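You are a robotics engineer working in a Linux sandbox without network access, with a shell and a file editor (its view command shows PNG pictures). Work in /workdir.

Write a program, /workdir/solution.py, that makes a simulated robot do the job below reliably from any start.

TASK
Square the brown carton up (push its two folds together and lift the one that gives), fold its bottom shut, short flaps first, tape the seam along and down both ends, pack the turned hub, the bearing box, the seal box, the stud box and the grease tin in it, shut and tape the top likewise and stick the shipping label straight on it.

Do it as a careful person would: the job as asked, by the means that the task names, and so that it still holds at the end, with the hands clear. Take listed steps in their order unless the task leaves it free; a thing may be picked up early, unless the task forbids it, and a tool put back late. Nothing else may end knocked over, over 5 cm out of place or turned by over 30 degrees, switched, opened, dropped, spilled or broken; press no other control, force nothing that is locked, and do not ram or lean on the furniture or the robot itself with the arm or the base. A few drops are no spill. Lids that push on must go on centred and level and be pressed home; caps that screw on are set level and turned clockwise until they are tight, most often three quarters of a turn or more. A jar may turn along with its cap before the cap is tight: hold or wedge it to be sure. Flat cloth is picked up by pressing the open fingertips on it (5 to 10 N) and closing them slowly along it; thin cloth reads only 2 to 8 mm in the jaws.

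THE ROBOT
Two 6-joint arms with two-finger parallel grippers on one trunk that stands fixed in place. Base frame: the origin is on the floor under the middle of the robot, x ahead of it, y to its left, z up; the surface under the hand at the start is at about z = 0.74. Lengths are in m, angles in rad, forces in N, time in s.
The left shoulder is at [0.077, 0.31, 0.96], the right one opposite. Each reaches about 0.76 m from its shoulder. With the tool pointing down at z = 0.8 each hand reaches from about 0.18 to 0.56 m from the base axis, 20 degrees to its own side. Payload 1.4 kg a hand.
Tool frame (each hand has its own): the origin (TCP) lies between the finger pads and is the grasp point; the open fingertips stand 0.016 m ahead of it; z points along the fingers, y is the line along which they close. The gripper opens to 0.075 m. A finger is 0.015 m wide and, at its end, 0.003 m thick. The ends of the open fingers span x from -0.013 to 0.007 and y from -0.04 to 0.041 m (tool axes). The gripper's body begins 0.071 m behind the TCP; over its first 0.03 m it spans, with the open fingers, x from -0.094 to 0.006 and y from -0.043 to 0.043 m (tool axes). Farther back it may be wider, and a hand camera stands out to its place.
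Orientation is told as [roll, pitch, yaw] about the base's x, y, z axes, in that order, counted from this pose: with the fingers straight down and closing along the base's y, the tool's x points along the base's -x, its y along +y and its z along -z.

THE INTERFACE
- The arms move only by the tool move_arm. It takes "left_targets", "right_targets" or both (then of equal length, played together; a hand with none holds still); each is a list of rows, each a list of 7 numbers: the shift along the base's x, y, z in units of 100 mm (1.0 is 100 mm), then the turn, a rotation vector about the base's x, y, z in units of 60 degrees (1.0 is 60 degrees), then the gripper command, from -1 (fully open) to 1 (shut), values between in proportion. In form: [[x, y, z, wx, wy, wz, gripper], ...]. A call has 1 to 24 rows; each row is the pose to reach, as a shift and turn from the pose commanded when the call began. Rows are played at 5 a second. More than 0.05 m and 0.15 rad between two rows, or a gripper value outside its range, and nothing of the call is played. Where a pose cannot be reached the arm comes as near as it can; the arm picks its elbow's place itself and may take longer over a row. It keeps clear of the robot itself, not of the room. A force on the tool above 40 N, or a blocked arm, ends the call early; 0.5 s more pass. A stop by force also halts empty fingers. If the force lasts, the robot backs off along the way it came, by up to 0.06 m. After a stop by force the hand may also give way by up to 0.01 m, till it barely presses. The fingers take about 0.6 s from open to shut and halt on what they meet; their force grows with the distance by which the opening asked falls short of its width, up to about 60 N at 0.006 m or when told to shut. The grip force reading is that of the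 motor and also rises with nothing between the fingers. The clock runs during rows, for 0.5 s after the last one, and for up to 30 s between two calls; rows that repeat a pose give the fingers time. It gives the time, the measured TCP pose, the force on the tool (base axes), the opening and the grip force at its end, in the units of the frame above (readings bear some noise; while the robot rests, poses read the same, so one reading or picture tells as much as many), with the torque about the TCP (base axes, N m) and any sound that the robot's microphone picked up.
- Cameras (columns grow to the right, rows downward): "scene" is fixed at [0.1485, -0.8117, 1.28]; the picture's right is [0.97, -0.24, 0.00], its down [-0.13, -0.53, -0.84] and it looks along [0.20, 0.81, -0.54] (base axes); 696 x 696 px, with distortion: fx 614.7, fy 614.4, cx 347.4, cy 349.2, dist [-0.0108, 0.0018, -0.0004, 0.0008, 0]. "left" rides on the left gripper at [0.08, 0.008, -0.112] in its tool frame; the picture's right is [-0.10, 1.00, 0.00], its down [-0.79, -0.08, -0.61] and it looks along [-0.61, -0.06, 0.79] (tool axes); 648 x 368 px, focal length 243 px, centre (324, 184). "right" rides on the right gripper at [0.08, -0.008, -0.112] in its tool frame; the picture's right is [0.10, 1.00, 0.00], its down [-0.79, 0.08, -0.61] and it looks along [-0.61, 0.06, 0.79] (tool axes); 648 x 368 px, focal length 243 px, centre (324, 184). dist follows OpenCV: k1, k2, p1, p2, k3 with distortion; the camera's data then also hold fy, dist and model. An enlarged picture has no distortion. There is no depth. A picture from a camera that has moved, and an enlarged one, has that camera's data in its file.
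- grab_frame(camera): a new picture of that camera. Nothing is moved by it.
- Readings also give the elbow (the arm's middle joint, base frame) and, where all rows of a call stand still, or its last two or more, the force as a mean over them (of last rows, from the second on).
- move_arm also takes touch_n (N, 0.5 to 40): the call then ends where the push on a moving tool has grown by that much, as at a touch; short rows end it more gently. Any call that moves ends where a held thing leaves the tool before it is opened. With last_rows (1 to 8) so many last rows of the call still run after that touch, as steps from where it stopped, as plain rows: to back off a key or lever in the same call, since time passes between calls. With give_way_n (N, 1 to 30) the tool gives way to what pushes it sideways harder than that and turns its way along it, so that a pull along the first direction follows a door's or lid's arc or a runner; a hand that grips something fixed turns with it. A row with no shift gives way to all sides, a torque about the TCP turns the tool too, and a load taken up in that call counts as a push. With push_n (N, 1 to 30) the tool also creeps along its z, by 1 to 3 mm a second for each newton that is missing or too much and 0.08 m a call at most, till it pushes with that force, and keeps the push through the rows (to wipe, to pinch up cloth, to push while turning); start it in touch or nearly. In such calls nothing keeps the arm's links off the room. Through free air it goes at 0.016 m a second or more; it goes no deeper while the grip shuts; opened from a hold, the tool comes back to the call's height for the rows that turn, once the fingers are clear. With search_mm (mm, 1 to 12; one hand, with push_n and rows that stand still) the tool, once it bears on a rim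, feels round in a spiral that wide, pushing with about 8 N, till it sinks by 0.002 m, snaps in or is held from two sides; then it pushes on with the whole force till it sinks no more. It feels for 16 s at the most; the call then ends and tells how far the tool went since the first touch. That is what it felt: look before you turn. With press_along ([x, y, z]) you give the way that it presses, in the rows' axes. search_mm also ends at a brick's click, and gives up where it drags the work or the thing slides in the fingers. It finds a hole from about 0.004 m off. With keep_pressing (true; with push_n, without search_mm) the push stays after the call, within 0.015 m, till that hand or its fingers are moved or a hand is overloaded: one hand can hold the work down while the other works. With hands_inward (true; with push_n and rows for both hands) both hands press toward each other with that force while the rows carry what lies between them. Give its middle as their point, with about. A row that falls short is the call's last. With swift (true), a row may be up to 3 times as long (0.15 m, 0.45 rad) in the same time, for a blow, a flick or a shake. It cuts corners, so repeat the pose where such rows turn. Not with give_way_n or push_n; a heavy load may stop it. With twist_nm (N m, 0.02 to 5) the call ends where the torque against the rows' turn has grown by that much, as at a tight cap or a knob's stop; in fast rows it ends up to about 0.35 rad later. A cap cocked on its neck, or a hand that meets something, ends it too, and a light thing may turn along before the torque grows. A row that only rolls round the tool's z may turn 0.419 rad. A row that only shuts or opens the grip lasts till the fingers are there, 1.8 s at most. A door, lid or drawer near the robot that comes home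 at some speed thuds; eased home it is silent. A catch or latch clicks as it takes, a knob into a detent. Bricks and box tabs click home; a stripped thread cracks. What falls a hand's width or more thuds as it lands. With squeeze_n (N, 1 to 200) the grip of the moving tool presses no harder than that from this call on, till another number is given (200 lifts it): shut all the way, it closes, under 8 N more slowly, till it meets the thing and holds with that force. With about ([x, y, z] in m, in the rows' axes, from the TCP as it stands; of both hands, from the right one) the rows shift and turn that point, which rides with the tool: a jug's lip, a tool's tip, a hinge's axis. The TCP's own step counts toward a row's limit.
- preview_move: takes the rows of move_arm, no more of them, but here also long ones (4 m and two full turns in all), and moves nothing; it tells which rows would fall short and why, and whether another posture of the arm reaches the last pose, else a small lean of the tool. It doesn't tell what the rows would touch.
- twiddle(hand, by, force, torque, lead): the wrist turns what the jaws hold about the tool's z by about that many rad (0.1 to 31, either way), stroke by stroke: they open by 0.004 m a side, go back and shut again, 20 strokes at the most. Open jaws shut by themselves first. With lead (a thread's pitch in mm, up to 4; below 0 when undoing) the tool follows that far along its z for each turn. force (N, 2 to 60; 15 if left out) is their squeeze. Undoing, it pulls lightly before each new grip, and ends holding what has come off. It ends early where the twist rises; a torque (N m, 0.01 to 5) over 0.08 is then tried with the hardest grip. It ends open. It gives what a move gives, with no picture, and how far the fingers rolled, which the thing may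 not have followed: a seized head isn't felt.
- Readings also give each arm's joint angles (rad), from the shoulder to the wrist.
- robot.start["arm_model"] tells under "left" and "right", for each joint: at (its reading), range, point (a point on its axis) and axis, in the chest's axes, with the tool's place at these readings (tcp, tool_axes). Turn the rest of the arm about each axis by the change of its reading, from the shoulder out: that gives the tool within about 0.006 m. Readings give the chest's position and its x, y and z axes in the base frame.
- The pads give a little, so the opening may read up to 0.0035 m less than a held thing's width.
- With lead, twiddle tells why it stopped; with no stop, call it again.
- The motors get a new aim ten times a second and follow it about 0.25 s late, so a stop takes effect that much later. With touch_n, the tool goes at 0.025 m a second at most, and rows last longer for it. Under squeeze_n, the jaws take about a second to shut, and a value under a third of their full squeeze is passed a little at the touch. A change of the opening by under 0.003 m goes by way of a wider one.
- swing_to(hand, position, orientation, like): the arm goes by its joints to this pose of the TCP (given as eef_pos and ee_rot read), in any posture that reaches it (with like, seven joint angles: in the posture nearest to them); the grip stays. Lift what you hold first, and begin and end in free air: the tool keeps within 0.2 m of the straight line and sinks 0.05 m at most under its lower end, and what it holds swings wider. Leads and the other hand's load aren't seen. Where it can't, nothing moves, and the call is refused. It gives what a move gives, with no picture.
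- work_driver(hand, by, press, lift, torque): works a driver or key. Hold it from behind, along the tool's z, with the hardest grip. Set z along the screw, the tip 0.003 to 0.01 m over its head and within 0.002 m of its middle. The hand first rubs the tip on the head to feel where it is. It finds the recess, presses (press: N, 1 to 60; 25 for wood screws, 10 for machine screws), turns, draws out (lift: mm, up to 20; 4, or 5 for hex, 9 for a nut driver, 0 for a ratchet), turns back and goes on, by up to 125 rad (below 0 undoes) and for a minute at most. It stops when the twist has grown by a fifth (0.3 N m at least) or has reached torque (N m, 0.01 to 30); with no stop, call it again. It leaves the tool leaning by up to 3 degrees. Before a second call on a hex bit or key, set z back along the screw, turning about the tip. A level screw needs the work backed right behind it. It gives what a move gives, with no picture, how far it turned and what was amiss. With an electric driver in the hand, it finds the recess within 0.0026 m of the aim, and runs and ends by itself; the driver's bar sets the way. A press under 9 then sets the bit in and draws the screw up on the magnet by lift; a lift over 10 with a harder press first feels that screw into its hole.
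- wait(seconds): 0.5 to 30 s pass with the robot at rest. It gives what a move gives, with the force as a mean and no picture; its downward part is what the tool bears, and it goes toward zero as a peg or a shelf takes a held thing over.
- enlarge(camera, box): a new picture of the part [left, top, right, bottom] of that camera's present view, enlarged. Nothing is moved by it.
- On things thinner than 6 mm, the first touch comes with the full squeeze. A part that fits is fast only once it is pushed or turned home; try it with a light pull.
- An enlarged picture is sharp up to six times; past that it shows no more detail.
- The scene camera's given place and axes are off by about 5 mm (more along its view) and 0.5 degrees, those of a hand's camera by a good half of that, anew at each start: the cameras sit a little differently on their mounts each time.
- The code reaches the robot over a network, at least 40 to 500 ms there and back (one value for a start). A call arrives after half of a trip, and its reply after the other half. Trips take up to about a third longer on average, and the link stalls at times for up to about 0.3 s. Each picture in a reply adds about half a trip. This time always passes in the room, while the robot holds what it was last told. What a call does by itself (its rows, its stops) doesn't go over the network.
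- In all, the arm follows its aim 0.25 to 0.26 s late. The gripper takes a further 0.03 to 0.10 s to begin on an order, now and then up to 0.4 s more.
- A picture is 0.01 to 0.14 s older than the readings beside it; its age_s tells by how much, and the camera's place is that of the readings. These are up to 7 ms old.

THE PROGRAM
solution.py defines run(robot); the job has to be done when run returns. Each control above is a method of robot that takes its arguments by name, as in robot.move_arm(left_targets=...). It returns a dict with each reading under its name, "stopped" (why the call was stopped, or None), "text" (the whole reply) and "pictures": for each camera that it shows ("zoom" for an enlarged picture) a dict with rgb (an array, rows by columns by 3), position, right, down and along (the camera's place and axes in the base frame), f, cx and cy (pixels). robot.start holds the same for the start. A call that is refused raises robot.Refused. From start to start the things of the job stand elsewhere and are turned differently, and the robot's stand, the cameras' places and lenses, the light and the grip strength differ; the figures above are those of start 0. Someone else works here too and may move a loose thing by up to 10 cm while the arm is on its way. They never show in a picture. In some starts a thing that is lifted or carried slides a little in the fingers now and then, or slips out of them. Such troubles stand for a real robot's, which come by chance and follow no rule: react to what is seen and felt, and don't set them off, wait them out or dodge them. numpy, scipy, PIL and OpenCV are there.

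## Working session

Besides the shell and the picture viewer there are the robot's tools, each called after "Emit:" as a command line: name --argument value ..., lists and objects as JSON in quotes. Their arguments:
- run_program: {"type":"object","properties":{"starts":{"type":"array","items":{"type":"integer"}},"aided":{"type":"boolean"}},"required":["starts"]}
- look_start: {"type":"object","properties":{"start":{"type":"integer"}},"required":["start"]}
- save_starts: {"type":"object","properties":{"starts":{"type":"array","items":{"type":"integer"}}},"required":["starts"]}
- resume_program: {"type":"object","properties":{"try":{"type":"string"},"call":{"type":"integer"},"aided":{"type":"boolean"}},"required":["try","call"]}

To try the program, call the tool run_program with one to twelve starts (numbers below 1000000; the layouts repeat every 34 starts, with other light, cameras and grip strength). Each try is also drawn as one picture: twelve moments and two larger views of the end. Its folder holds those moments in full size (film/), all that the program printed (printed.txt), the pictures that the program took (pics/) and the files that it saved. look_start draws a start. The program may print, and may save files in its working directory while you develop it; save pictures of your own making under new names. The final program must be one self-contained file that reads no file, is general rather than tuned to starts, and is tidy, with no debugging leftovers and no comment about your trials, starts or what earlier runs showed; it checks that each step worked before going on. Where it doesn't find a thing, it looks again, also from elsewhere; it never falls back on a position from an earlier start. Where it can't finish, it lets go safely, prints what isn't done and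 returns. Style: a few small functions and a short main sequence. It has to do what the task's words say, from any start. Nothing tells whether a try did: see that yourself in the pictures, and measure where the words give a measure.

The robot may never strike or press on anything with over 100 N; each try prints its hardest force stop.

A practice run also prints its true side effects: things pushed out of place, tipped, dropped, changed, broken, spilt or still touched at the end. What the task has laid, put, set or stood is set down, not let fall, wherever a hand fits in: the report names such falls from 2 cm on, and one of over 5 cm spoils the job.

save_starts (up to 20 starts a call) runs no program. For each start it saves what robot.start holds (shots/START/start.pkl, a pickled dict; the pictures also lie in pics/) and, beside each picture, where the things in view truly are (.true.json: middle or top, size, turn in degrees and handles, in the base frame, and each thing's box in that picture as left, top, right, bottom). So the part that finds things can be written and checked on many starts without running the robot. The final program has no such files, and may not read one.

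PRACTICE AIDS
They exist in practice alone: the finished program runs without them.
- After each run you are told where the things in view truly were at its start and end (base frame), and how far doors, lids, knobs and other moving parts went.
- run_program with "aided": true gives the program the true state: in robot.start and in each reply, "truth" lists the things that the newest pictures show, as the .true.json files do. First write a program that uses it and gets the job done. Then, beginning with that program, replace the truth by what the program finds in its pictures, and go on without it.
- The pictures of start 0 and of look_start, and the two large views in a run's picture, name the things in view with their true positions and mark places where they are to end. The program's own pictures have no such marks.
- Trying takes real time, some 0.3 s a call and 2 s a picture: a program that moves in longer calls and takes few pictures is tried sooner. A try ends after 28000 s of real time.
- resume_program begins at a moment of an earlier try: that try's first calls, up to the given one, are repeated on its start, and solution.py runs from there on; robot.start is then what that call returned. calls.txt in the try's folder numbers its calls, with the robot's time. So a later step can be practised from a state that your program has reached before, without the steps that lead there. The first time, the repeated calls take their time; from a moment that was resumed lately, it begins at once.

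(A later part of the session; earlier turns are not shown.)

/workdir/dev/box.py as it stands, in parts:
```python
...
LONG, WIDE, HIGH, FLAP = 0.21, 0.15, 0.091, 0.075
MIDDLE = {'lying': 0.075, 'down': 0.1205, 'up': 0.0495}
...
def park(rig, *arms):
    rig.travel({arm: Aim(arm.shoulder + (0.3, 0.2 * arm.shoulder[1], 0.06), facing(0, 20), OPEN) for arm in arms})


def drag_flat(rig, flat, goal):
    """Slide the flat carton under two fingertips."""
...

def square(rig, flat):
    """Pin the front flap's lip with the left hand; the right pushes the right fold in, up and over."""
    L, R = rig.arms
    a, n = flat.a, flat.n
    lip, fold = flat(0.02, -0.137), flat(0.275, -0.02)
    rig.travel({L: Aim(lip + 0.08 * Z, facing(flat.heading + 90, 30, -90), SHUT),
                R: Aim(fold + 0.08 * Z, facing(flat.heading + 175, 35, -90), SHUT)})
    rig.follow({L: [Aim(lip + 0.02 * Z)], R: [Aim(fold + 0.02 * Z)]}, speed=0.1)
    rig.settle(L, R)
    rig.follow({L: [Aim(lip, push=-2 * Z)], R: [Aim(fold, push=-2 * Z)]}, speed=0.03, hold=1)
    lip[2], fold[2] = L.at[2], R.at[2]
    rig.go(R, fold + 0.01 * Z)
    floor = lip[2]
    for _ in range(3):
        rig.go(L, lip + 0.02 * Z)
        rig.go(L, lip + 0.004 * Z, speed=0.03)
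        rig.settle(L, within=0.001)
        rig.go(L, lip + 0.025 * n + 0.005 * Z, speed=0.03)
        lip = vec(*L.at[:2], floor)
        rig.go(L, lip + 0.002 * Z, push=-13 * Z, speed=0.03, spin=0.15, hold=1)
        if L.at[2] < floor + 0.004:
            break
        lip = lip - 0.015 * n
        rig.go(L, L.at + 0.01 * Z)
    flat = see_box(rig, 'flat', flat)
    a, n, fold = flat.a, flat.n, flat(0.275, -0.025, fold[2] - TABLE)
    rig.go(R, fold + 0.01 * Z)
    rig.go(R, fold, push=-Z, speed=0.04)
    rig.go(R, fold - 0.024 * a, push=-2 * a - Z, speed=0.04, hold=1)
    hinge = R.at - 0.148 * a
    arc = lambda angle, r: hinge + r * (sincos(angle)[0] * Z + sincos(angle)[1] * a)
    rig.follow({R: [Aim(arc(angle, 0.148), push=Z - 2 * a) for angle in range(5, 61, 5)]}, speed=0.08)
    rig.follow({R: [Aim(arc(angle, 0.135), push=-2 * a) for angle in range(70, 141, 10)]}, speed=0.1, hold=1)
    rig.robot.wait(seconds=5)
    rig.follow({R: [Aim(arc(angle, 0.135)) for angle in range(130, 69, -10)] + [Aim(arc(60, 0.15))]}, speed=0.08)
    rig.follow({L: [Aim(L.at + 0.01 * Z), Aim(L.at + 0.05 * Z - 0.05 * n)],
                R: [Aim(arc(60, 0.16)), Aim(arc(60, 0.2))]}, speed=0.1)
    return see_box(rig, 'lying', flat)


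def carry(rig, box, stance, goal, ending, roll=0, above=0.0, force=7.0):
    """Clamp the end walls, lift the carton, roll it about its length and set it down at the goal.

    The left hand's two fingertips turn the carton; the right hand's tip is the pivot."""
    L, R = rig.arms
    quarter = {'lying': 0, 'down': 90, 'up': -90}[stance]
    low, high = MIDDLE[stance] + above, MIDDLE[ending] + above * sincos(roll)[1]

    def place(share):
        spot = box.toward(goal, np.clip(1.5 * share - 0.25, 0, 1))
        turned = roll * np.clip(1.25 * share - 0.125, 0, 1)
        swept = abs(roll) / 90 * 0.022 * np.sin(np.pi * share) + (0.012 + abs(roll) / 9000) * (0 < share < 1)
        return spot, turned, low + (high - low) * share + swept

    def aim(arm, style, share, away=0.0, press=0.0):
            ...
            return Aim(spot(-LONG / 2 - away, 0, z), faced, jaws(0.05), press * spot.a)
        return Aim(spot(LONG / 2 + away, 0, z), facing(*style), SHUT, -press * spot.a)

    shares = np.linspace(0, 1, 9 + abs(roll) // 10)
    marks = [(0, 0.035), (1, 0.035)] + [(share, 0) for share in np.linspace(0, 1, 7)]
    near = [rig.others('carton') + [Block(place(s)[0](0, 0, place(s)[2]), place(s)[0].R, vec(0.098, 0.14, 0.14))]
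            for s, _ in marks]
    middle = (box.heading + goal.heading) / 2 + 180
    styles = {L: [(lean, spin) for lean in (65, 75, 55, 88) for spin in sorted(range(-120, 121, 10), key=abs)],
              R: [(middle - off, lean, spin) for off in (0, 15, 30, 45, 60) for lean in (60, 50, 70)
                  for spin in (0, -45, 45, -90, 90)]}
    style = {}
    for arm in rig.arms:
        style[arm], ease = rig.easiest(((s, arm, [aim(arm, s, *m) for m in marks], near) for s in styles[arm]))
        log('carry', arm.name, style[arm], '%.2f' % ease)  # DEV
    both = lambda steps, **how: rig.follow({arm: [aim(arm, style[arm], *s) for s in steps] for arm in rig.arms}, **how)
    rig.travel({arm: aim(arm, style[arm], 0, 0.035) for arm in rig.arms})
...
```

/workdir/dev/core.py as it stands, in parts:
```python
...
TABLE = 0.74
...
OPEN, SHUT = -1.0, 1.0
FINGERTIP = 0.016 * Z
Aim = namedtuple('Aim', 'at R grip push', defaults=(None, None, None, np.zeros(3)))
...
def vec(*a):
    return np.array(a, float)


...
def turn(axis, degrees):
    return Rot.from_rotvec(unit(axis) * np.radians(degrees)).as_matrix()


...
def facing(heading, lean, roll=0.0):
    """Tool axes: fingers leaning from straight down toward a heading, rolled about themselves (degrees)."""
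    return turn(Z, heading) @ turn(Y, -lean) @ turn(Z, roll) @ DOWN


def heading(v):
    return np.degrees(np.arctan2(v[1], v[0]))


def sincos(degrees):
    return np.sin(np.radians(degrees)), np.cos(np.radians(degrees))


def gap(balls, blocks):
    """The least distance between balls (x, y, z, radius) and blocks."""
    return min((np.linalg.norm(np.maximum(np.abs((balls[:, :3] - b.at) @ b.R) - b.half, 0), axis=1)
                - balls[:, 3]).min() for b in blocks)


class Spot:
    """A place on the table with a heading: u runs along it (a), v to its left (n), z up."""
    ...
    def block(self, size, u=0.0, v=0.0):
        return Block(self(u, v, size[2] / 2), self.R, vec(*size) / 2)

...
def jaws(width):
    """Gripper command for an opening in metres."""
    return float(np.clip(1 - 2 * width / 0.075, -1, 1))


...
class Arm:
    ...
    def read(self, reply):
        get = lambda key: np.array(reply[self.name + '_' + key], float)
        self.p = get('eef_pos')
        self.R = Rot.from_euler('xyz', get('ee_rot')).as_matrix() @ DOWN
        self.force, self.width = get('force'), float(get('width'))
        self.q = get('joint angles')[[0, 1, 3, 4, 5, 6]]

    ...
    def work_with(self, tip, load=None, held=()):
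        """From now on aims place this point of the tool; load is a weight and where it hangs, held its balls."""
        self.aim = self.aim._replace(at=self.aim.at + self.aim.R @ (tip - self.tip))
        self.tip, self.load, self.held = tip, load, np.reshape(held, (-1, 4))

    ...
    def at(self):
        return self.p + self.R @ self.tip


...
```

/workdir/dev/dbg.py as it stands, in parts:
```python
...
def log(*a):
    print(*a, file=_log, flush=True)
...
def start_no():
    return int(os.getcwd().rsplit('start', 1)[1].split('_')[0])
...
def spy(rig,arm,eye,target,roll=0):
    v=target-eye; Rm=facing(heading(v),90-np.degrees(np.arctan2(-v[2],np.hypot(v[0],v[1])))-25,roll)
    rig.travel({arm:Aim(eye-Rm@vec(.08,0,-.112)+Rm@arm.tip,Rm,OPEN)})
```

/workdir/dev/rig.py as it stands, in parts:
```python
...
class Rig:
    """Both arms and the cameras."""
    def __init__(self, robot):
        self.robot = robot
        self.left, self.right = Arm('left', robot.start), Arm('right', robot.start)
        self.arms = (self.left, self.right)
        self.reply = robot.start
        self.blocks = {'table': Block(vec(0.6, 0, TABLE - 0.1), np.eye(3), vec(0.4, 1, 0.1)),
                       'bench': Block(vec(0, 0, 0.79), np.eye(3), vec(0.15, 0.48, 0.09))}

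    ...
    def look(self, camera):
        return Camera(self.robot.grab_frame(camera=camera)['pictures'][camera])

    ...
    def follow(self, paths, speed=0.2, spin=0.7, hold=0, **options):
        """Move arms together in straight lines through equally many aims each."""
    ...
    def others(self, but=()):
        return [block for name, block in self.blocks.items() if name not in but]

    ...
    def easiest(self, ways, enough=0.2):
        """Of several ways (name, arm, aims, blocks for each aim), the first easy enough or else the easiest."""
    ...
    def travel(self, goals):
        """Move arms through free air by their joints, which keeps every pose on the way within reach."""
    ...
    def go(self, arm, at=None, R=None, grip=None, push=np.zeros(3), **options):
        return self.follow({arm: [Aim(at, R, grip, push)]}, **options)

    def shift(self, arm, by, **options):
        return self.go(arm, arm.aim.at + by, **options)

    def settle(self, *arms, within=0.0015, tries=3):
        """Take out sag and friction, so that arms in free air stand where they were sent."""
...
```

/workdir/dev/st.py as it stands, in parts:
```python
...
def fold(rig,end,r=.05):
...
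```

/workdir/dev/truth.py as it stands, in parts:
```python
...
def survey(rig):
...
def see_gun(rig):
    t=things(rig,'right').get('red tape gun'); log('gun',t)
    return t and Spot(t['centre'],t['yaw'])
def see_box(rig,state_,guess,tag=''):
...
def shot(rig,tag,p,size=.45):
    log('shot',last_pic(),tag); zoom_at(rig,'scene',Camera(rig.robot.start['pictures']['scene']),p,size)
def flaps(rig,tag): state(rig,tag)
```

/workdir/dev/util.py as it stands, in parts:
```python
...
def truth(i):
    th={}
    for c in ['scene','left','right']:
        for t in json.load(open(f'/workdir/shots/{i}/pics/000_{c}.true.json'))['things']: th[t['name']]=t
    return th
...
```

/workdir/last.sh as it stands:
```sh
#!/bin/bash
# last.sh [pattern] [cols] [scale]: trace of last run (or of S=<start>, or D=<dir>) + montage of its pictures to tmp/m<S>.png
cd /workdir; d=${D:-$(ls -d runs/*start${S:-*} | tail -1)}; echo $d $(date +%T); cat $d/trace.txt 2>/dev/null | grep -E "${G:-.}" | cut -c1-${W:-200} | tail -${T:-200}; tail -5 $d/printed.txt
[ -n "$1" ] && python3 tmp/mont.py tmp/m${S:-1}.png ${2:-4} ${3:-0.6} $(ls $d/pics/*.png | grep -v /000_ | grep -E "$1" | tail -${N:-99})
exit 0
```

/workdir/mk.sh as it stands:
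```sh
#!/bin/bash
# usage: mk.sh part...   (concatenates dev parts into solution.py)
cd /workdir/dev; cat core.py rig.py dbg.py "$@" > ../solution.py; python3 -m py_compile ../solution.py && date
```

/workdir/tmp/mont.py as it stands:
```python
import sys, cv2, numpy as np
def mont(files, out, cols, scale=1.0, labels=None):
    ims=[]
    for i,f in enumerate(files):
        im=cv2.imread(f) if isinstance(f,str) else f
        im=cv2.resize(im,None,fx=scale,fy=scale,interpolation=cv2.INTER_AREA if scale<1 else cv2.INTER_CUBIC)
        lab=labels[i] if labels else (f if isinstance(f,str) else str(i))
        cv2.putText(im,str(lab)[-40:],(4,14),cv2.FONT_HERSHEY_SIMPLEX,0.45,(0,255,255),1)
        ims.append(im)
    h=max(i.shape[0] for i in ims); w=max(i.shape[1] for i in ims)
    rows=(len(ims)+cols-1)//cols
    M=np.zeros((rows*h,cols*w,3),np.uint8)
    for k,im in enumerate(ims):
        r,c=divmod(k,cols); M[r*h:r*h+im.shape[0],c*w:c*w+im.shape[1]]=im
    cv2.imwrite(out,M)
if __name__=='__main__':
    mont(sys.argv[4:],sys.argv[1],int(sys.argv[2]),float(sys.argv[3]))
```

```bash
cd /workdir; S=25 ./last.sh zoom 4 0.55 | tail -n +19
```

```text
L t17 at 330,-173,818 e -2,-1,-2 d 0,0,0 F 0,1,0 w0.0 
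R t17 at 454,-425,821 e 0,1,1 d 0,0,0 F -5,4,0 w0.0 
L t18 at 331,-175,762 e -1,-3,2 d 0,0,0 F 1,-1,0 w0.0 
R t18 at 454,-425,764 e 0,0,4 d 0,0,0 F 2,-1,1 w0.0 
L t19 at 332,-172,758 e 0,1,-2 d 0,0,0 F 0,0,-1 w0.0 
R t19 at 453,-425,760 e -1,1,0 d 0,0,0 F -1,1,1 w0.0 
L t20 at 332,-173,760 e 0,0,0 d 0,0,0 F 0,1,0 w0.0 
L t22 at 331,-170,751 e -1,2,11 d 1,0,0 F -2,2,4 w0.0 
R t22 at 455,-427,749 e 2,-2,9 d 0,0,0 F -3,1,6 w0.0 
R t23 at 450,-424,752 e -4,1,-7 d 1,1,0 F 2,-1,0 w0.0 
L t24 at 333,-168,763 e 0,4,-8 d 2,1,0 F -2,5,0 w0.0 
L t25 at 334,-173,760 e 1,-1,6 d 0,0,0 F 0,-1,0 w0.0 
L t26 at 333,-172,754 e 1,1,0 d 0,0,0 F -1,3,0 w0.0 
L t28 at 355,-171,755 e -2,1,-1 d 0,0,0 F -2,2,0 w0.0 
L t31 at 352,-172,750 e -4,0,-2 d 0,1,0 F -1,-1,14 w0.0 
## 029 flat front [0.474, -0.151, 0.742] yaw -90.0 tilt 0 bbf=0.0 bw=178.0 fbf=-0.1 lbf=0.1 lw=2.0 rbf=-0.0 rw=2.0
   box [ 0.474 -0.151] -90.0 off [1. 5.] -1
R t32 at 446,-424,753 e -3,2,-6 d 1,1,0 F 4,-2,-2 w0.0 
R t33 at 447,-425,751 e -2,1,2 d 0,0,0 F 0,0,2 w0.0 
R t35 at 449,-404,745 e 0,-2,-4 d 1,0,0 F 1,-3,1 w0.0 
R t38 at 450,-331,871 e 1,0,-2 d 0,0,0 F 2,-4,1 w0.0 
R t42 at 450,-158,842 e 1,-6,10 d 1,0,-1 F 0,-6,5 w0.0 
R t52 at 450,-330,875 e 1,2,0 d 0,0,0 F -2,2,0 w0.0 
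L t54 at 303,-168,793 e 1,3,-8 d 0,1,0 F 1,-3,0 w0.0 
R t54 at 449,-356,913 e 0,0,-5 d 0,1,0 F 5,-2,0 w0.0 
## 041 lying front [0.474, -0.149, 0.742] yaw -90.0 tilt 0 bbf=0.0 bw=90.5 fbf=-0.1 lbf=0.1 lw=89.5 rbf=-0.0 rtf=-0.0 rw=89.5
   box [ 0.474 -0.148] -90.0 off [-3.  0.] 0
carry left (65, 30) 0.20
carry right (67.5, 60, -90) 0.20
L t60 at 461,46,856 e 0,0,-1 d 0,0,0 F 1,0,1 w50.2 
R t60 at 475,-289,816 e 1,-1,1 d 0,0,0 F 0,0,1 w0.0 
L t61 at 471,-7,817 e -3,2,2 d 0,0,0 F -2,1,2 w50.2 
R t61 at 475,-289,816 e 1,-1,1 d 0,0,0 F -1,0,1 w0.0 
L t62 at 473,-22,816 e -1,1,1 d 0,0,0 F -1,0,1 w50.2 
R t62 at 472,-275,813 e -2,-1,-2 d 0,0,0 F 3,-2,-1 w0.0 
L t63 at 474,-22,815 e 0,1,0 d 0,0,0 F 0,1,1 w50.2 
R t63 at 474,-274,815 e 0,-1,0 d 0,0,0 F 1,0,0 w0.0 
L t65 at 475,-44,816 e 1,-1,1 d 0,0,0 F -1,8,0 w50.2 
R t65 at 475,-254,818 e 1,0,3 d 0,0,0 F 0,-8,-1 w0.0 
shot 041 clamp
L t69 at 452,-66,879 e 6,2,-1 d 0,-1,1 F -2,6,1 w50.2 
R t69 at 472,-274,879 e 1,3,-1 d 0,0,0 F 2,-7,-1 w0.0 
shot 049 mid
L t73 at 418,-111,866 e 6,-13,6 d 0,-3,1 F -1,1,0 w50.2 
R t73 at 458,-281,868 e -10,21,8 d 3,3,2 F 0,-2,1 w0.0 
shot 051 down
L t75 at 406,-68,858 e 2,-3,-3 d 0,0,0 F 1,-1,-1 w50.2 
R t75 at 478,-332,864 e 2,3,4 d 0,0,0 F -2,2,1 w0.0 
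## 056 down front [0.327, -0.196, 0.861] yaw -99.0 tilt 90 bbf=0.0 bw=82.4 lbf=1.4 ltf=0.0 lw=97.6 rbf=-0.0 rtf=-0.0 rw=97.6
   box [ 0.397 -0.217] -99.0 off [  5. -46.] -24
carry left (65, 0) 0.20
carry right (75.5, 60, -45) 0.14
L t79 at 420,-76,857 e 0,2,-4 d 0,0,0 F 0,-2,-2 w50.2 
R t79 at 375,-357,860 e -1,-2,0 d 0,0,0 F -3,2,0 w0.0 
L t80 at 416,-93,862 e -1,1,1 d 0,0,0 F -2,2,1 w50.2 
R t80 at 376,-340,858 e -2,0,-2 d 0,0,0 F 1,-2,-1 w0.0 
L t80 at 418,-93,861 e 1,0,0 d 0,0,0 F 0,1,1 w50.2 
R t80 at 378,-342,859 e 0,-1,-1 d 0,0,0 F -2,0,1 w0.0 
R t81 at 379,-340,862 e 1,1,1 d 0,0,0 F 0,-1,0 w0.0 
R t82 at 378,-340,861 e 0,0,1 d 0,0,0 F 2,-2,-1 w0.0 
L t84 at 415,-116,865 e 1,-3,5 d -1,0,0 F 2,8,1 w50.2 
R t84 at 381,-321,863 e 0,0,2 d 0,0,0 F -2,-8,0 w0.0 
shot 056 clamp
L t86 at 400,-108,867 e 0,-1,-6 d 1,0,0 F 0,5,0 w50.2 
R t86 at 422,-314,878 e 0,2,5 d 0,0,0 F 0,-6,0 w0.0 
shot 064 mid
L t89 at 376,-123,870 e 3,-3,10 d -1,0,0 F -5,6,2 w50.2 
R t89 at 514,-287,863 e 7,-6,2 d -2,-2,0 F 5,-6,0 w0.0 
shot 066 down
L t91 at 352,-91,856 e 2,1,-4 d 1,0,0 F 1,-2,-1 w50.2 
R t91 at 531,-307,862 e 1,0,2 d -1,0,0 F -2,1,0 w0.0 
## 071 down front [0.389, -0.247, 0.861] yaw -50.0 tilt 90 bw=90.2 fbf=0.1 lbf=1.3 ltf=0.0 lw=89.8 rbf=-0.0 rtf=-0.0 rw=89.8
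   box [ 0.445 -0.2  ] -50.0 off [3. 4.] 0
L t95 at 359,360,1016 e -1,0,-4 d 0,0,0 F 1,0,-1 w75.0 
R t95 at 362,-359,1019 e 2,1,-1 d 0,0,0 F 1,-1,0 w74.7 
shot 071 end
```

View /workdir/tmp/m25.png

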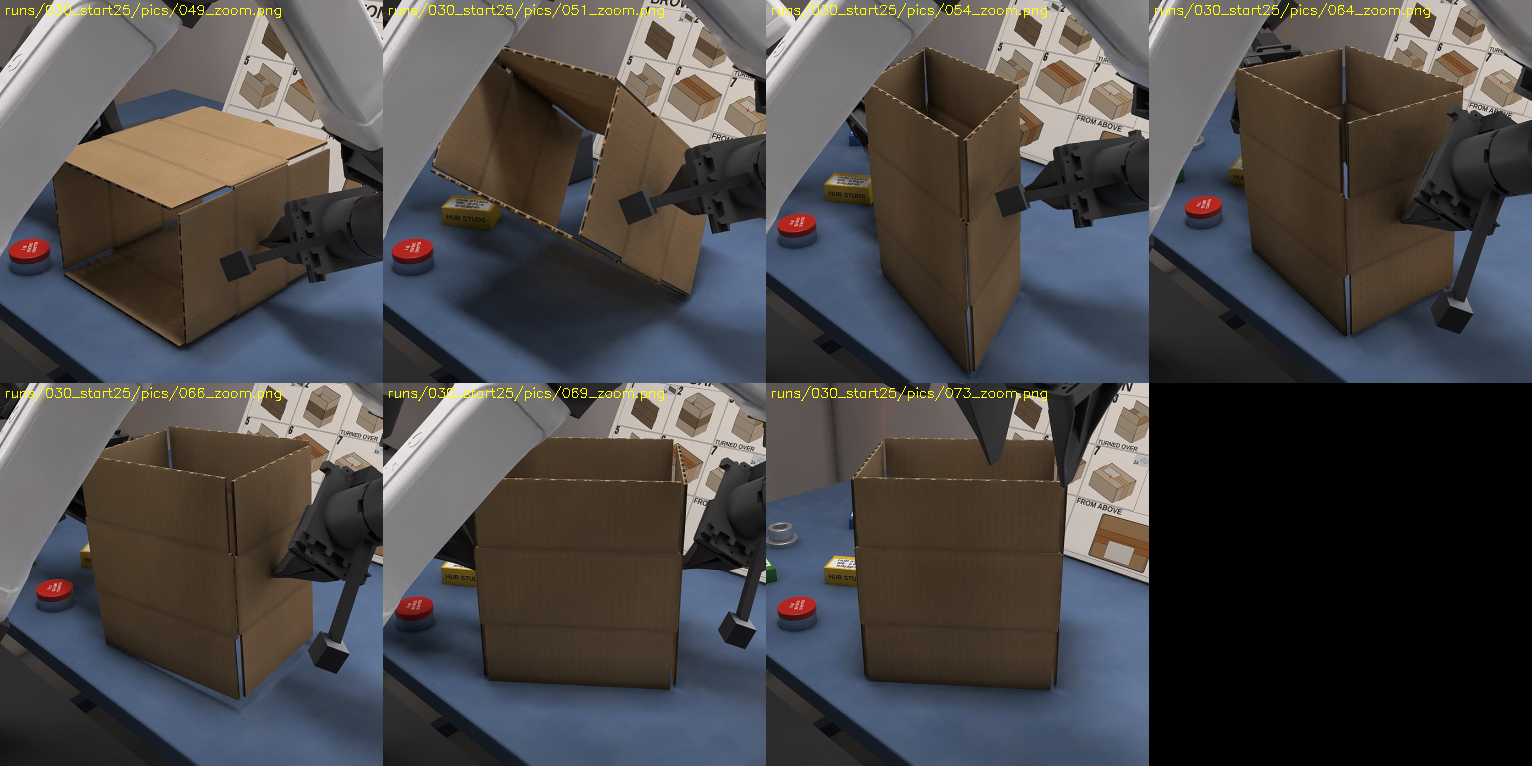

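```bash
cd /workdir; for r in 025 026; do awk '/^def run/{p=1} p' runs/${r}_start41/solution.py; done; cut -c1-150 runs/025_start41/trace.txt | tail -32; grep -E "roller|snap" runs/028_start41/trace.txt | cut -c1-120
```

```text
def run(robot):
    rig=resumed(robot); L,R=rig.left,rig.right
    c,a,n,th=true_box(rig,'bottom'); d=heading(a)
    rel=Rot.from_matrix([[0.9655, 0.0146, 0.26], [0.0149, -0.9999, 0.001], [0.26, 0.0029, -0.9656]]).as_matrix()
    R.work_with(vec(0.1931, 0.0368, 0.0514),(4.2,vec(0.0862, -0.0153, 0.0224))); R.reset(SHUT); R.sent=R.command(R.aim)
    W=lambda al: turn(Z,d)@turn(Y,al)@turn(X,90)@rel
    edge=c+.105*a+.002*Z
    for al in (90,60): log(al,R.solve(*R.tool(Aim(edge+.012*a-.04*Z,W(al)))))
    rig.travel({R:Aim(edge+.07*a-.04*Z,W(90))}); rig.settle(R); view(rig,'',edge,.3)
    rig.go(R,edge+.02*a-.04*Z,speed=.05); rig.settle(R); view(rig,'',edge,.16)
    rig.go(R,edge+.012*a-.04*Z,push=-4*a,speed=.03,hold=4); view(rig,'pressed',edge,.16)
    rig.go(R,edge+.012*a-.02*Z,push=-4*a,speed=.03,hold=1); view(rig,'',edge,.16)
    rig.go(R,edge+.012*a,push=-4*a,speed=.03,hold=1); view(rig,'',edge,.16)
    o=lambda x: sincos(x)[1]*a+sincos(x)[0]*Z
    rig.follow({R:[Aim(edge+.012*o(x),W(90-x/3),push=-4*o(x)) for x in (30,60,90)]},speed=.03); view(rig,'',edge,.16)
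    rig.go(R,edge+.012*Z-.04*a,W(60),push=-5*Z,speed=.03,hold=1); view(rig,'',edge,.2)
    rig.go(R,edge+.012*Z-.08*a,W(60),push=-5*Z,speed=.03,hold=1); view(rig,'',edge,.3); rig.look('right')
def run(robot):
    rig=resumed(robot); L,R=rig.left,rig.right
    c,a,n,th=true_box(rig,'bottom'); d=heading(a)
    rel=Rot.from_matrix([[0.9655, 0.0146, 0.26], [0.0149, -0.9999, 0.001], [0.26, 0.0029, -0.9656]]).as_matrix()
    W=lambda al: turn(Z,d)@turn(Y,al)@turn(X,90)@rel
    edge=c+.105*a+.002*Z
    R.work_with(vec(0.1931, 0.0368, 0.0514),(4.2,vec(0.0862, -0.0153, 0.0224))); R.aim=Aim(edge+.012*Z-.08*a,W(60),SHUT,-5*Z); R.sent=R.command(R.aim)
    L.aim=Aim(c-.06*a+.002*Z,facing(d,50),jaws(.06),-14*Z); L.sent=L.command(L.aim)
    rig.go(L,c-.07*a+.01*Z,speed=.05); rig.go(L,c-.14*a+.06*Z); rig.travel({L:Aim(vec(.42,.33,.95),facing(0,20))}); view(rig,'',c,.3)
    end=c-.105*a+.002*Z
    cam=lambda tag='': (state(rig,tag),zoom_at(rig,'left',rig.look('left'),end,.25))
    rig.go(L,vec(.5,.25,.85),facing(-100,90,-90))
    rig.go(R,end+.012*Z+.05*a,W(50),push=-5*Z,speed=.04,hold=1); view(rig,'',c,.3)
    rig.go(R,end+.012*Z+.005*a,W(45),push=-3*Z,speed=.04,hold=1); cam()
    o=lambda x: -sincos(x)[0]*a+sincos(x)[1]*Z
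    rig.follow({R:[Aim(end+.012*o(x),W(45),push=-1.5*o(x)) for x in (30,60,90)]},speed=.03); cam()
    rig.go(R,end-.012*a-.02*Z,push=1.5*a,speed=.03,hold=1); cam()
    rig.go(R,end-.012*a-.045*Z,push=1.5*a,speed=.03,hold=1); cam()
    for al in (55,65,80):
        rig.go(R,end-.013*a-.047*Z,W(al),push=1.5*a,speed=.03,hold=1); cam(str(al))
    rig.go(R,end-.04*a-.07*Z,speed=.03,hold=1); cam(); view(rig,'',c,.4)
    rig.go(R,end-.06*a+.03*Z,speed=.05,hold=1); cam(); view(rig,'',c,.4)
keys ['stopped', 'text', 'time', 'left_eef_pos', 'left_ee_rot', 'left_force', 'left_moment', 'left_width', 'left_gripper_force', 'left_joint angles', 
box [0.346, -0.13, 0.861] -100.0 89.2
90 (array([ 0.183, -0.623,  2.431,  0.043,  1.917,  0.082]), 0.6234177269371535)
60 (array([ 0.704, -0.215,  2.247, -0.051,  2.544, -0.208]), 0.5623180957979965)
R t204 at 392,-292,884 e -2,0,0 d 1,0,0 F 0,0,-5 w21.8 
R t205 at 386,-315,870 e -2,1,1 d 1,0,0 F 2,-1,-3 w21.8 
R t206 at 388,-315,869 e 0,1,0 d 0,0,0 F 0,0,-4 w21.8 
## 165  front [0.346, -0.13, 0.861] yaw -100.0 tilt 90 bbf=90.3 btf=0.3 bw=90.8 fbf=90.3 ftf=0.8 lbf=90.3 ltf=0.2 lw=89.2 rbf=90.1 rw=89.2
R t209 at 394,-268,866 e -3,-1,-3 d 0,0,0 F 1,-1,-4 w21.8 
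R t210 at 397,-266,869 e 1,0,0 d 0,0,0 F 1,1,-3 w21.8 
## 169  front [0.346, -0.13, 0.861] yaw -100.0 tilt 90 bbf=90.3 btf=0.3 bw=90.8 fbf=90.3 ftf=0.8 lbf=90.3 ltf=0.2 lw=89.2 rbf=90.1 rw=89.2
R t214 at 400,-257,871 e 2,2,2 d 1,0,0 F -2,-3,-5 w21.8  heard:rip
## 172 pressed front [0.346, -0.13, 0.861] yaw -100.0 tilt 90 bbf=90.3 btf=0.3 bw=90.8 fbf=90.3 ftf=0.8 lbf=90.3 ltf=0.2 lw=89.2 rbf=90.1 rw=89.2
R t217 at 399,-256,888 e 2,3,-1 d 1,0,0 F -1,-3,-6 w21.8 
## 175  front [0.346, -0.13, 0.861] yaw -100.0 tilt 90 bbf=90.3 btf=0.3 bw=90.8 fbf=90.3 ftf=0.8 lbf=90.3 ltf=0.2 lw=89.2 rbf=90.1 rw=89.2
R t219 at 408,-251,918 e 10,8,9 d 2,-2,0 F -1,-4,-3 w21.8  heard:rip
## 178  front [0.346, -0.13, 0.861] yaw -100.0 tilt 90 bbf=90.3 btf=0.3 bw=90.8 fbf=90.3 ftf=0.8 lbf=90.3 ltf=0.2 lw=89.2 rbf=90.1 rw=89.2
R t225 at 404,-238,920 e 4,9,-1 d 2,-1,1 F 1,1,0 w21.8 
## 181  front [0.346, -0.13, 0.861] yaw -100.0 tilt 90 bbf=90.3 btf=0.3 bw=90.8 fbf=90.3 ftf=0.8 lbf=90.3 ltf=0.2 lw=89.2 rbf=90.1 rw=89.2
R t228 at 404,-216,919 e -2,-8,-2 d -1,1,0 F -2,-1,-3 w21.8  heard:rip
## 184  front [0.346, -0.13, 0.861] yaw -100.0 tilt 90 bbf=90.3 btf=0.3 bw=90.8 fbf=90.3 ftf=0.8 lbf=90.3 ltf=0.2 lw=89.2 rbf=90.1 rw=89.2
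R t232 at 411,-176,920 e -3,-8,-1 d -1,1,0 F 0,-2,-1 w21.8  heard:rip
## 187  front [0.346, -0.13, 0.861] yaw -100.0 tilt 90 bbf=90.3 btf=0.3 bw=90.8 fbf=90.3 ftf=0.8 lbf=90.3 ltf=0.2 lw=89.2 rbf=90.1 rw=89.2
   roller [ 9.  1. 13.]
   roller [-1.  3. 13.]
   roller [-25.  -1.  11.]
   roller [-23.  -2. -27.]
   roller [-19.  -0. -45.]
   roller [-16.  -0. -45.]
   roller [-12.  -1. -46.]
   roller [-12.  -0. -44.]
   roller [-15.   0. -47.]
   roller [-18.   0. -44.]
   roller [-22.   1. -42.]
R t312 at 446,5,848 e 3,6,9 d 2,-1,0 F -1,-1,-3 w21.8  heard:snap
   roller [-47.   2. -61.]
   roller [-60.   2.  35.]
```

```bash
cd /workdir
python3 - <<'E'
s=open('dev/box.py').read()
a=s.index('def square('); b=s.index('    flat = see_box(rig, \'flat\', flat)')
s=s[:a]+'''def square(rig, flat):
    """Pin the front flap's lip with the left hand; the right pushes the right fold in, up and over."""
    L, R = rig.arms
    a, n = flat.a, flat.n
    pinning = turn(a, 10) @ facing(flat.heading, 12)
    top, hold = flat(-0.03, -0.095), flat(0.225, -0.02)
    rig.travel({L: Aim(top + 0.06 * Z, pinning, SHUT), R: Aim(hold + 0.06 * Z, facing(flat.heading + 175, 35, -90), SHUT)})
    rig.follow({L: [Aim(top + 0.028 * Z)], R: [Aim(hold + 0.028 * Z)]}, speed=0.1)
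    rig.settle(L, R)
    rig.follow({L: [Aim(top + 0.01 * Z, push=-2 * Z)], R: [Aim(hold + 0.009 * Z, push=-2 * Z)]}, speed=0.03, hold=1)
    lip, floor = flat(-0.03, -0.135, L.at[2] - TABLE - 0.004), R.at[2] - 0.008
    rig.follow({L: [Aim(top + 0.025 * Z), Aim(lip + 0.02 * Z), Aim(lip)], R: [Aim(push=-8 * Z)] * 3}, speed=0.05)
    rig.settle(L, within=0.001)
    edge = lip + 0.016 * n
    rig.go(L, edge, push=2.5 * n, speed=0.03, hold=1)
    rig.go(L, edge - 0.002 * Z, push=2.5 * n - 13 * Z, speed=0.03, spin=0.15)
    rig.go(L, L.at, push=-13 * Z)
    shot(rig, 'lip', edge, .1)  # DEV
    rig.shift(R, 0.02 * Z)
'''+s[b:]
s=s.replace("flat(0.275, -0.025, fold[2] - TABLE)","flat(0.275, -0.025, floor - TABLE)")
s=s.replace("    rig.go(R, fold + 0.01 * Z)\n    rig.go(R, fold, push","    rig.go(R, fold + 0.025 * Z)\n    rig.go(R, fold, push")
s=s.replace("Aim(L.at + 0.05 * Z - 0.05 * n)","Aim(L.at + 0.04 * Z - 0.04 * n)")
s=s.replace("force=7.0","force=4.0").replace("sorted(range(-120, 121, 10), key=abs)]","sorted(range(-120, 121, 10), key=lambda v: abs(v - best_spin))]")
s=s.replace("    quarter = {'lying': 0, 'down': 90, 'up': -90}[stance]\n","    best_spin = roll / 2 if abs(roll) > 90 else roll\n")
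s=s.replace("[(lean, spin) for lean in (65, 75, 55, 88) for spin in sorted(range(-120, 121, 10), key=lambda v: abs(v - best_spin))]","[(lean, spin) for spin in sorted(range(-120, 121, 10), key=lambda v: abs(v - best_spin)) for lean in (65, 75, 55, 88)]")
s+='''def fold_pair(rig, box, stance, short, upto):
    """Fold two opposite flaps inward together, so that the pushes cancel."""
    L, R = rig.arms
    rim = box(0, 0, MIDDLE[stance] + HIGH / 2 + (0 if short else 0.003))
    axis, half = (box.a, 0.107) if short else (-box.n, 0.078)

    def aim(arm, style, angle, press=1.0, up=0.0):
        side = -1 if arm is L else 1
        out, (s, c) = side * axis, sincos(angle)
        aside = 0.008 * box.n if short else side * np.interp(angle, (10, 50, 90), (0, 0.008, 0.025)) * box.a
        push = press * (angle >= 0) * min(0.15 + 0.0035 * angle, 0.35) / 0.06 * (-c * out - s * Z)
        lean = np.interp(angle, (0, 70), (style[1], 30 if short else 42))
        return Aim(rim + aside + half * out + 0.06 * (c * Z - s * out) + up * Z,
                   facing(heading(-out) + style[0], lean, style[2]), SHUT, push)

    near = rig.others('carton') + [box.block((LONG - 0.01, WIDE - 0.01, rim[2] - TABLE - 0.05))]
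    offs = {(L, True): (0, 10), (R, True): (0, -10, -20, -30, -40), (L, False): (45, 55, 65), (R, False): (45, 55, 65, 35)}
    style = {}
    for arm in rig.arms:
        styles = [(off, lean, roll) for off in offs[arm, short] for lean in (55, 45, 35) for roll in (0, -20, 20)]
        ways = ((s, arm, [aim(arm, s, angle) for angle in (-25, 30, 70, upto)], [near] * 4) for s in styles)
        style[arm], ease = rig.easiest(ways, 0.06)
        log('fold', arm.name, style[arm], '%.2f' % ease)  # DEV
    both = lambda steps, **how: rig.follow({arm: [aim(arm, style[arm], *s) for s in steps] for arm in rig.arms}, **how)
    rig.travel({arm: aim(arm, style[arm], -25, 0, 0.05) for arm in rig.arms})
    both([(-25,)], speed=0.12)
    rig.settle(L, R)
    both([(angle,) for angle in range(0, 50, 15)], speed=0.05, spin=0.3)
    flaps(rig, '45')  # DEV
    both([(angle,) for angle in np.linspace(60, upto, 5)], speed=0.06, spin=0.3, hold=1)
    flaps(rig, 'max'); shot(rig, 'folded', rim, .35)  # DEV
    both([(angle, 0) for angle in np.linspace(upto - 20, 30, 4)] + [(20, 0, 0.04)], speed=0.1)
    return see_box(rig, stance, box)


'''
open('dev/box.py','w').write(s)
E
cat > dev/tape.py <<'E'
GUN_HEIGHT = 0.028
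GUN_BALLS = np.array([(0.037 + 0.03 * c, 0.0085 + 0.03 * s, 0, 0.03) for s, c in map(sincos, range(0, 360, 45))]
                     + [(0.1415, -0.0505, z, 0.014) for z in (-0.014, 0.014)] + [(0.115, -0.025, 0, 0.027)]
                     + [(u, -0.017, 0, 0.018) for u in (-0.138, -0.11, -0.08, -0.05)])
ROLLER, GUN_MASS = vec(0.1415, -0.0505, 0), vec(0.03, 0, 0)
PLAIN = (vec(-0.045, -0.017, 0), facing(0, 30))
REVERSED = (vec(-0.057, -0.017, 0), facing(0, 15, 180))


def note_gun(rig, gun):
    rig.blocks['roll'] = gun.block((0.17, 0.125, 0.06), 0.068)
    rig.blocks['handle'] = gun.block((0.14, 0.024, 0.046), -0.085, -0.017)


def grasp_aim(gun, grasp, up=0.0, grip=OPEN):
    return Aim(gun(*grasp[0][:2], GUN_HEIGHT + up), gun.R @ grasp[1], grip)


def take_gun(rig, gun, grasp):
    """Grip the lying gun by its handle and lift it; from then on the right arm's aims place the roller."""
    R, (point, faced) = rig.right, grasp
    R.work_with(np.zeros(3))
    rig.travel({R: grasp_aim(gun, grasp, 0.08)})
    rig.settle(R)
    gun = see_gun(rig) or gun
    rig.follow({R: [grasp_aim(gun, grasp, 0.03), grasp_aim(gun, grasp)]}, speed=0.1)
    rig.settle(R)
    rig.go(R, grip=SHUT, hold=3)
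    local = lambda p: (p - point) @ faced
    R.work_with(local(ROLLER), (4.2, local(GUN_MASS)), np.c_[local(GUN_BALLS[:, :3]), GUN_BALLS[:, 3]])
    del rig.blocks['roll'], rig.blocks['handle']
    rig.shift(R, 0.07 * Z, speed=0.1)
    see_gun(rig)  # DEV
    return gun


def lay_gun(rig, gun, grasp):
    """Set the gun down flat and let go."""
    R = rig.right
    lying = lambda up: Aim(gun(*ROLLER[:2], GUN_HEIGHT + up), gun.R @ grasp[1])
    rig.travel({R: lying(0.07)})
    rig.follow({R: [lying(0.015)]}, speed=0.1)
    rig.settle(R)
    rig.follow({R: [lying(0.0)]}, speed=0.05)
    R.work_with(np.zeros(3))
    rig.go(R, speed=0.05, spin=0.2)
    rig.go(R, grip=OPEN, hold=2)
    rig.shift(R, 0.08 * Z)
    R.work_with(FINGERTIP)
    gun = see_gun(rig) or gun
    note_gun(rig, gun)
    return gun


def turn_gun(rig, gun):
    """Lay the gun so that the right hand can take it with its camera toward the head."""
    R = rig.right
    gun = take_gun(rig, gun, PLAIN)
    rests = [Spot(gun.at + (dx, dy, 0), yaw) for dx, dy in ((0, 0), (-0.03, -0.03), (-0.06, 0), (-0.06, -0.06), (-0.09, -0.03))
             for yaw in (50, 60, 40, 70) if gun.at[0] + dx > rig.edge + 0.09]
    holding = R.tip, R.load, R.held
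    R.work_with(np.zeros(3))
    things = rig.others('table')
    free = lambda rest: gap(np.c_[rest(0, 0, GUN_HEIGHT) + GUN_BALLS[:, :3] @ rest.R.T, GUN_BALLS[:, 3]], things)
    ease = lambda rest: min(0.15, 5 * free(rest), *(rig.ease(R, grasp_aim(rest, grasp, up), things)
                                                  for grasp in (PLAIN, REVERSED) for up in (0, 0.08)))
    rest = max(rests, key=ease)
    log('gun rest', rest.at, rest.heading, ease(rest))  # DEV
    R.work_with(*holding)
    return lay_gun(rig, rest, PLAIN)


def taping(box, height, u, z, dip, push=np.zeros(3)):
    """The aim for the roller at u along the seam and z over the top, the gun's head dipped by so many degrees."""
    return Aim(box(u, 0, height + z), box.R @ turn(Y, dip) @ turn(X, 90) @ REVERSED[1], SHUT, push)


def steadying(box, height, up=0.0, press=0.0):
    """The aim for the left hand on the far long flap, out of the gun's way."""
    return Aim(box(0.0, 0.056, height + up), facing(box.heading - 42, 66), SHUT, -press * Z)


def tape(rig, box, stance):
    """Hold the long flaps down and run the roller up one end, along the seam and down the other end."""
    L, R = rig.arms
    height, end = MIDDLE[stance] + HIGH / 2 + 0.004, LONG / 2
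    roller = lambda *pose: taping(box, height, *pose)
    a = box.a
    astride = lambda up, press=0: Aim(box(-0.06, 0, height + up), facing(box.heading, 50), jaws(0.06), -press * Z)
    rig.travel({L: astride(0.08), R: roller(end + 0.06, -0.035, 90)})
    rig.settle(L, R)
    rig.follow({L: [astride(0.05), astride(0.0, 14)]}, speed=0.05, hold=1)
    box = see_box(rig, stance, box)
    a = box.a
    rig.follow({R: [roller(end + 0.024, -0.047, 90)]}, speed=0.06)
    rig.settle(R)
    rig.follow({R: [roller(end + 0.012, -0.047, 90, -4 * a)]}, speed=0.04, hold=2)
    shot(rig, 'start wall', box(end, 0, height), .2)  # DEV
    corner = lambda angle, dip, press: roller(end + 0.012 * sincos(angle)[1], 0.012 * sincos(angle)[0], dip,
                                              -press * (sincos(angle)[1] * a + sincos(angle)[0] * Z))
    rig.follow({R: [roller(end + 0.012, -0.01, 85, -4 * a), corner(0, 80, 3), corner(45, 70, 3.5), corner(90, 60, 4),
                    roller(0.02, 0.012, 55, -5 * Z)]}, speed=0.04, spin=0.3)
    flaps(rig, 'half'); shot(rig, 'half', box(0, 0, height), .35)  # DEV
    rig.follow({L: [astride(0.005), astride(0.03), steadying(box, height, 0.03)._replace(at=box(-0.04, 0.1, height + 0.04)),
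                    steadying(box, height, 0.02)]}, speed=0.12)
    rig.follow({R: [roller(-0.04, 0.012, 42, -5 * Z)]}, speed=0.05)
    rig.settle(L)
    rig.follow({L: [steadying(box, height, 0, 12)]}, speed=0.05)
    flaps(rig, 'steady'); shot(rig, 'steady', box(0, 0, height), .35)  # DEV
    rig.follow({R: [roller(-end + 0.012, 0.012, 32, -4 * Z), roller(-end, 0.012, 32, -2.5 * Z),
                    roller(-end - 0.012, 0.008, 32, 0.5 * (a - Z)), roller(-end - 0.017, -0.006, 32)]}, speed=0.04)
    rig.follow({R: [roller(-end - 0.012, -0.008, 32, 3.5 * a)]}, speed=0.04, hold=1)
    rig.follow({R: [roller(-end - 0.012, -0.05, 32, 3.5 * a)]}, speed=0.04, hold=1)
    flaps(rig, 'finish'); shot(rig, 'finish', box(-end, 0, height), .25)  # DEV
    for pose in ((-end - 0.016, -0.05, 50), (-end - 0.03, -0.05, 65), (-end - 0.05, -0.03, 70), (-end - 0.07, 0.0, 70), (-end - 0.07, 0.04, 70)):
        rig.follow({R: [roller(*pose)]}, speed=0.06)
    rig.follow({L: [steadying(box, height, 0.004), steadying(box, height, 0.05)]}, speed=0.1)
    return see_box(rig, stance, box)


E
cat > dev/e.py <<'E'
def find_gun(rig):
    R=rig.right
    rig.travel({R:Aim(vec(rig.edge+.08,rig.box.at[1]-.38,.93),facing(-25,10),OPEN)})
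    gun=see_gun(rig); note_gun(rig,gun); return gun
def run(robot):
    rig=Rig(robot); L,R=rig.arms; survey(rig); k=start_no()//34
    flat=see_box(rig,'flat',Spot((.4,-.2),-90))
    gun=find_gun(rig)
    goal=Spot((max(rig.edge+.14,.39),flat.at[1]),-90)
    drag_flat(rig,flat,goal); flat=see_box(rig,'flat',goal)
    box=square(rig,flat)
    S=Spot((max(rig.edge+.12,.40),-.2),-50)
    box=carry(rig,box,'lying',Spot(S.at,-75),'down',90)
    box=carry(rig,box,'down',S,'down',0)
    box=fold_pair(rig,box,'down',True,(140,105)[k%2])
    box=fold_pair(rig,box,'down',False,90)
    park(rig,L)
    gun=turn_gun(rig,gun); take_gun(rig,gun,REVERSED)
    box=tape(rig,box,'down')
    park(rig,L); lay_gun(rig,gun,REVERSED)
    shot(rig,'end',S(0,0,.1)); spy(rig,L,box(-.3,.05,.3),box(-.1,0,.15)); rig.look('left')
E
sed -i 's/vec(0, 0, 0.79), np.eye(3), vec(0.15, 0.48, 0.09)/vec(0, 0, 0.77), np.eye(3), vec(0.15, 0.47, 0.09)/' dev/rig.py
./mk.sh truth.py box.py tape.py e.py
```

```text
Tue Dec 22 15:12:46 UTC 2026
```

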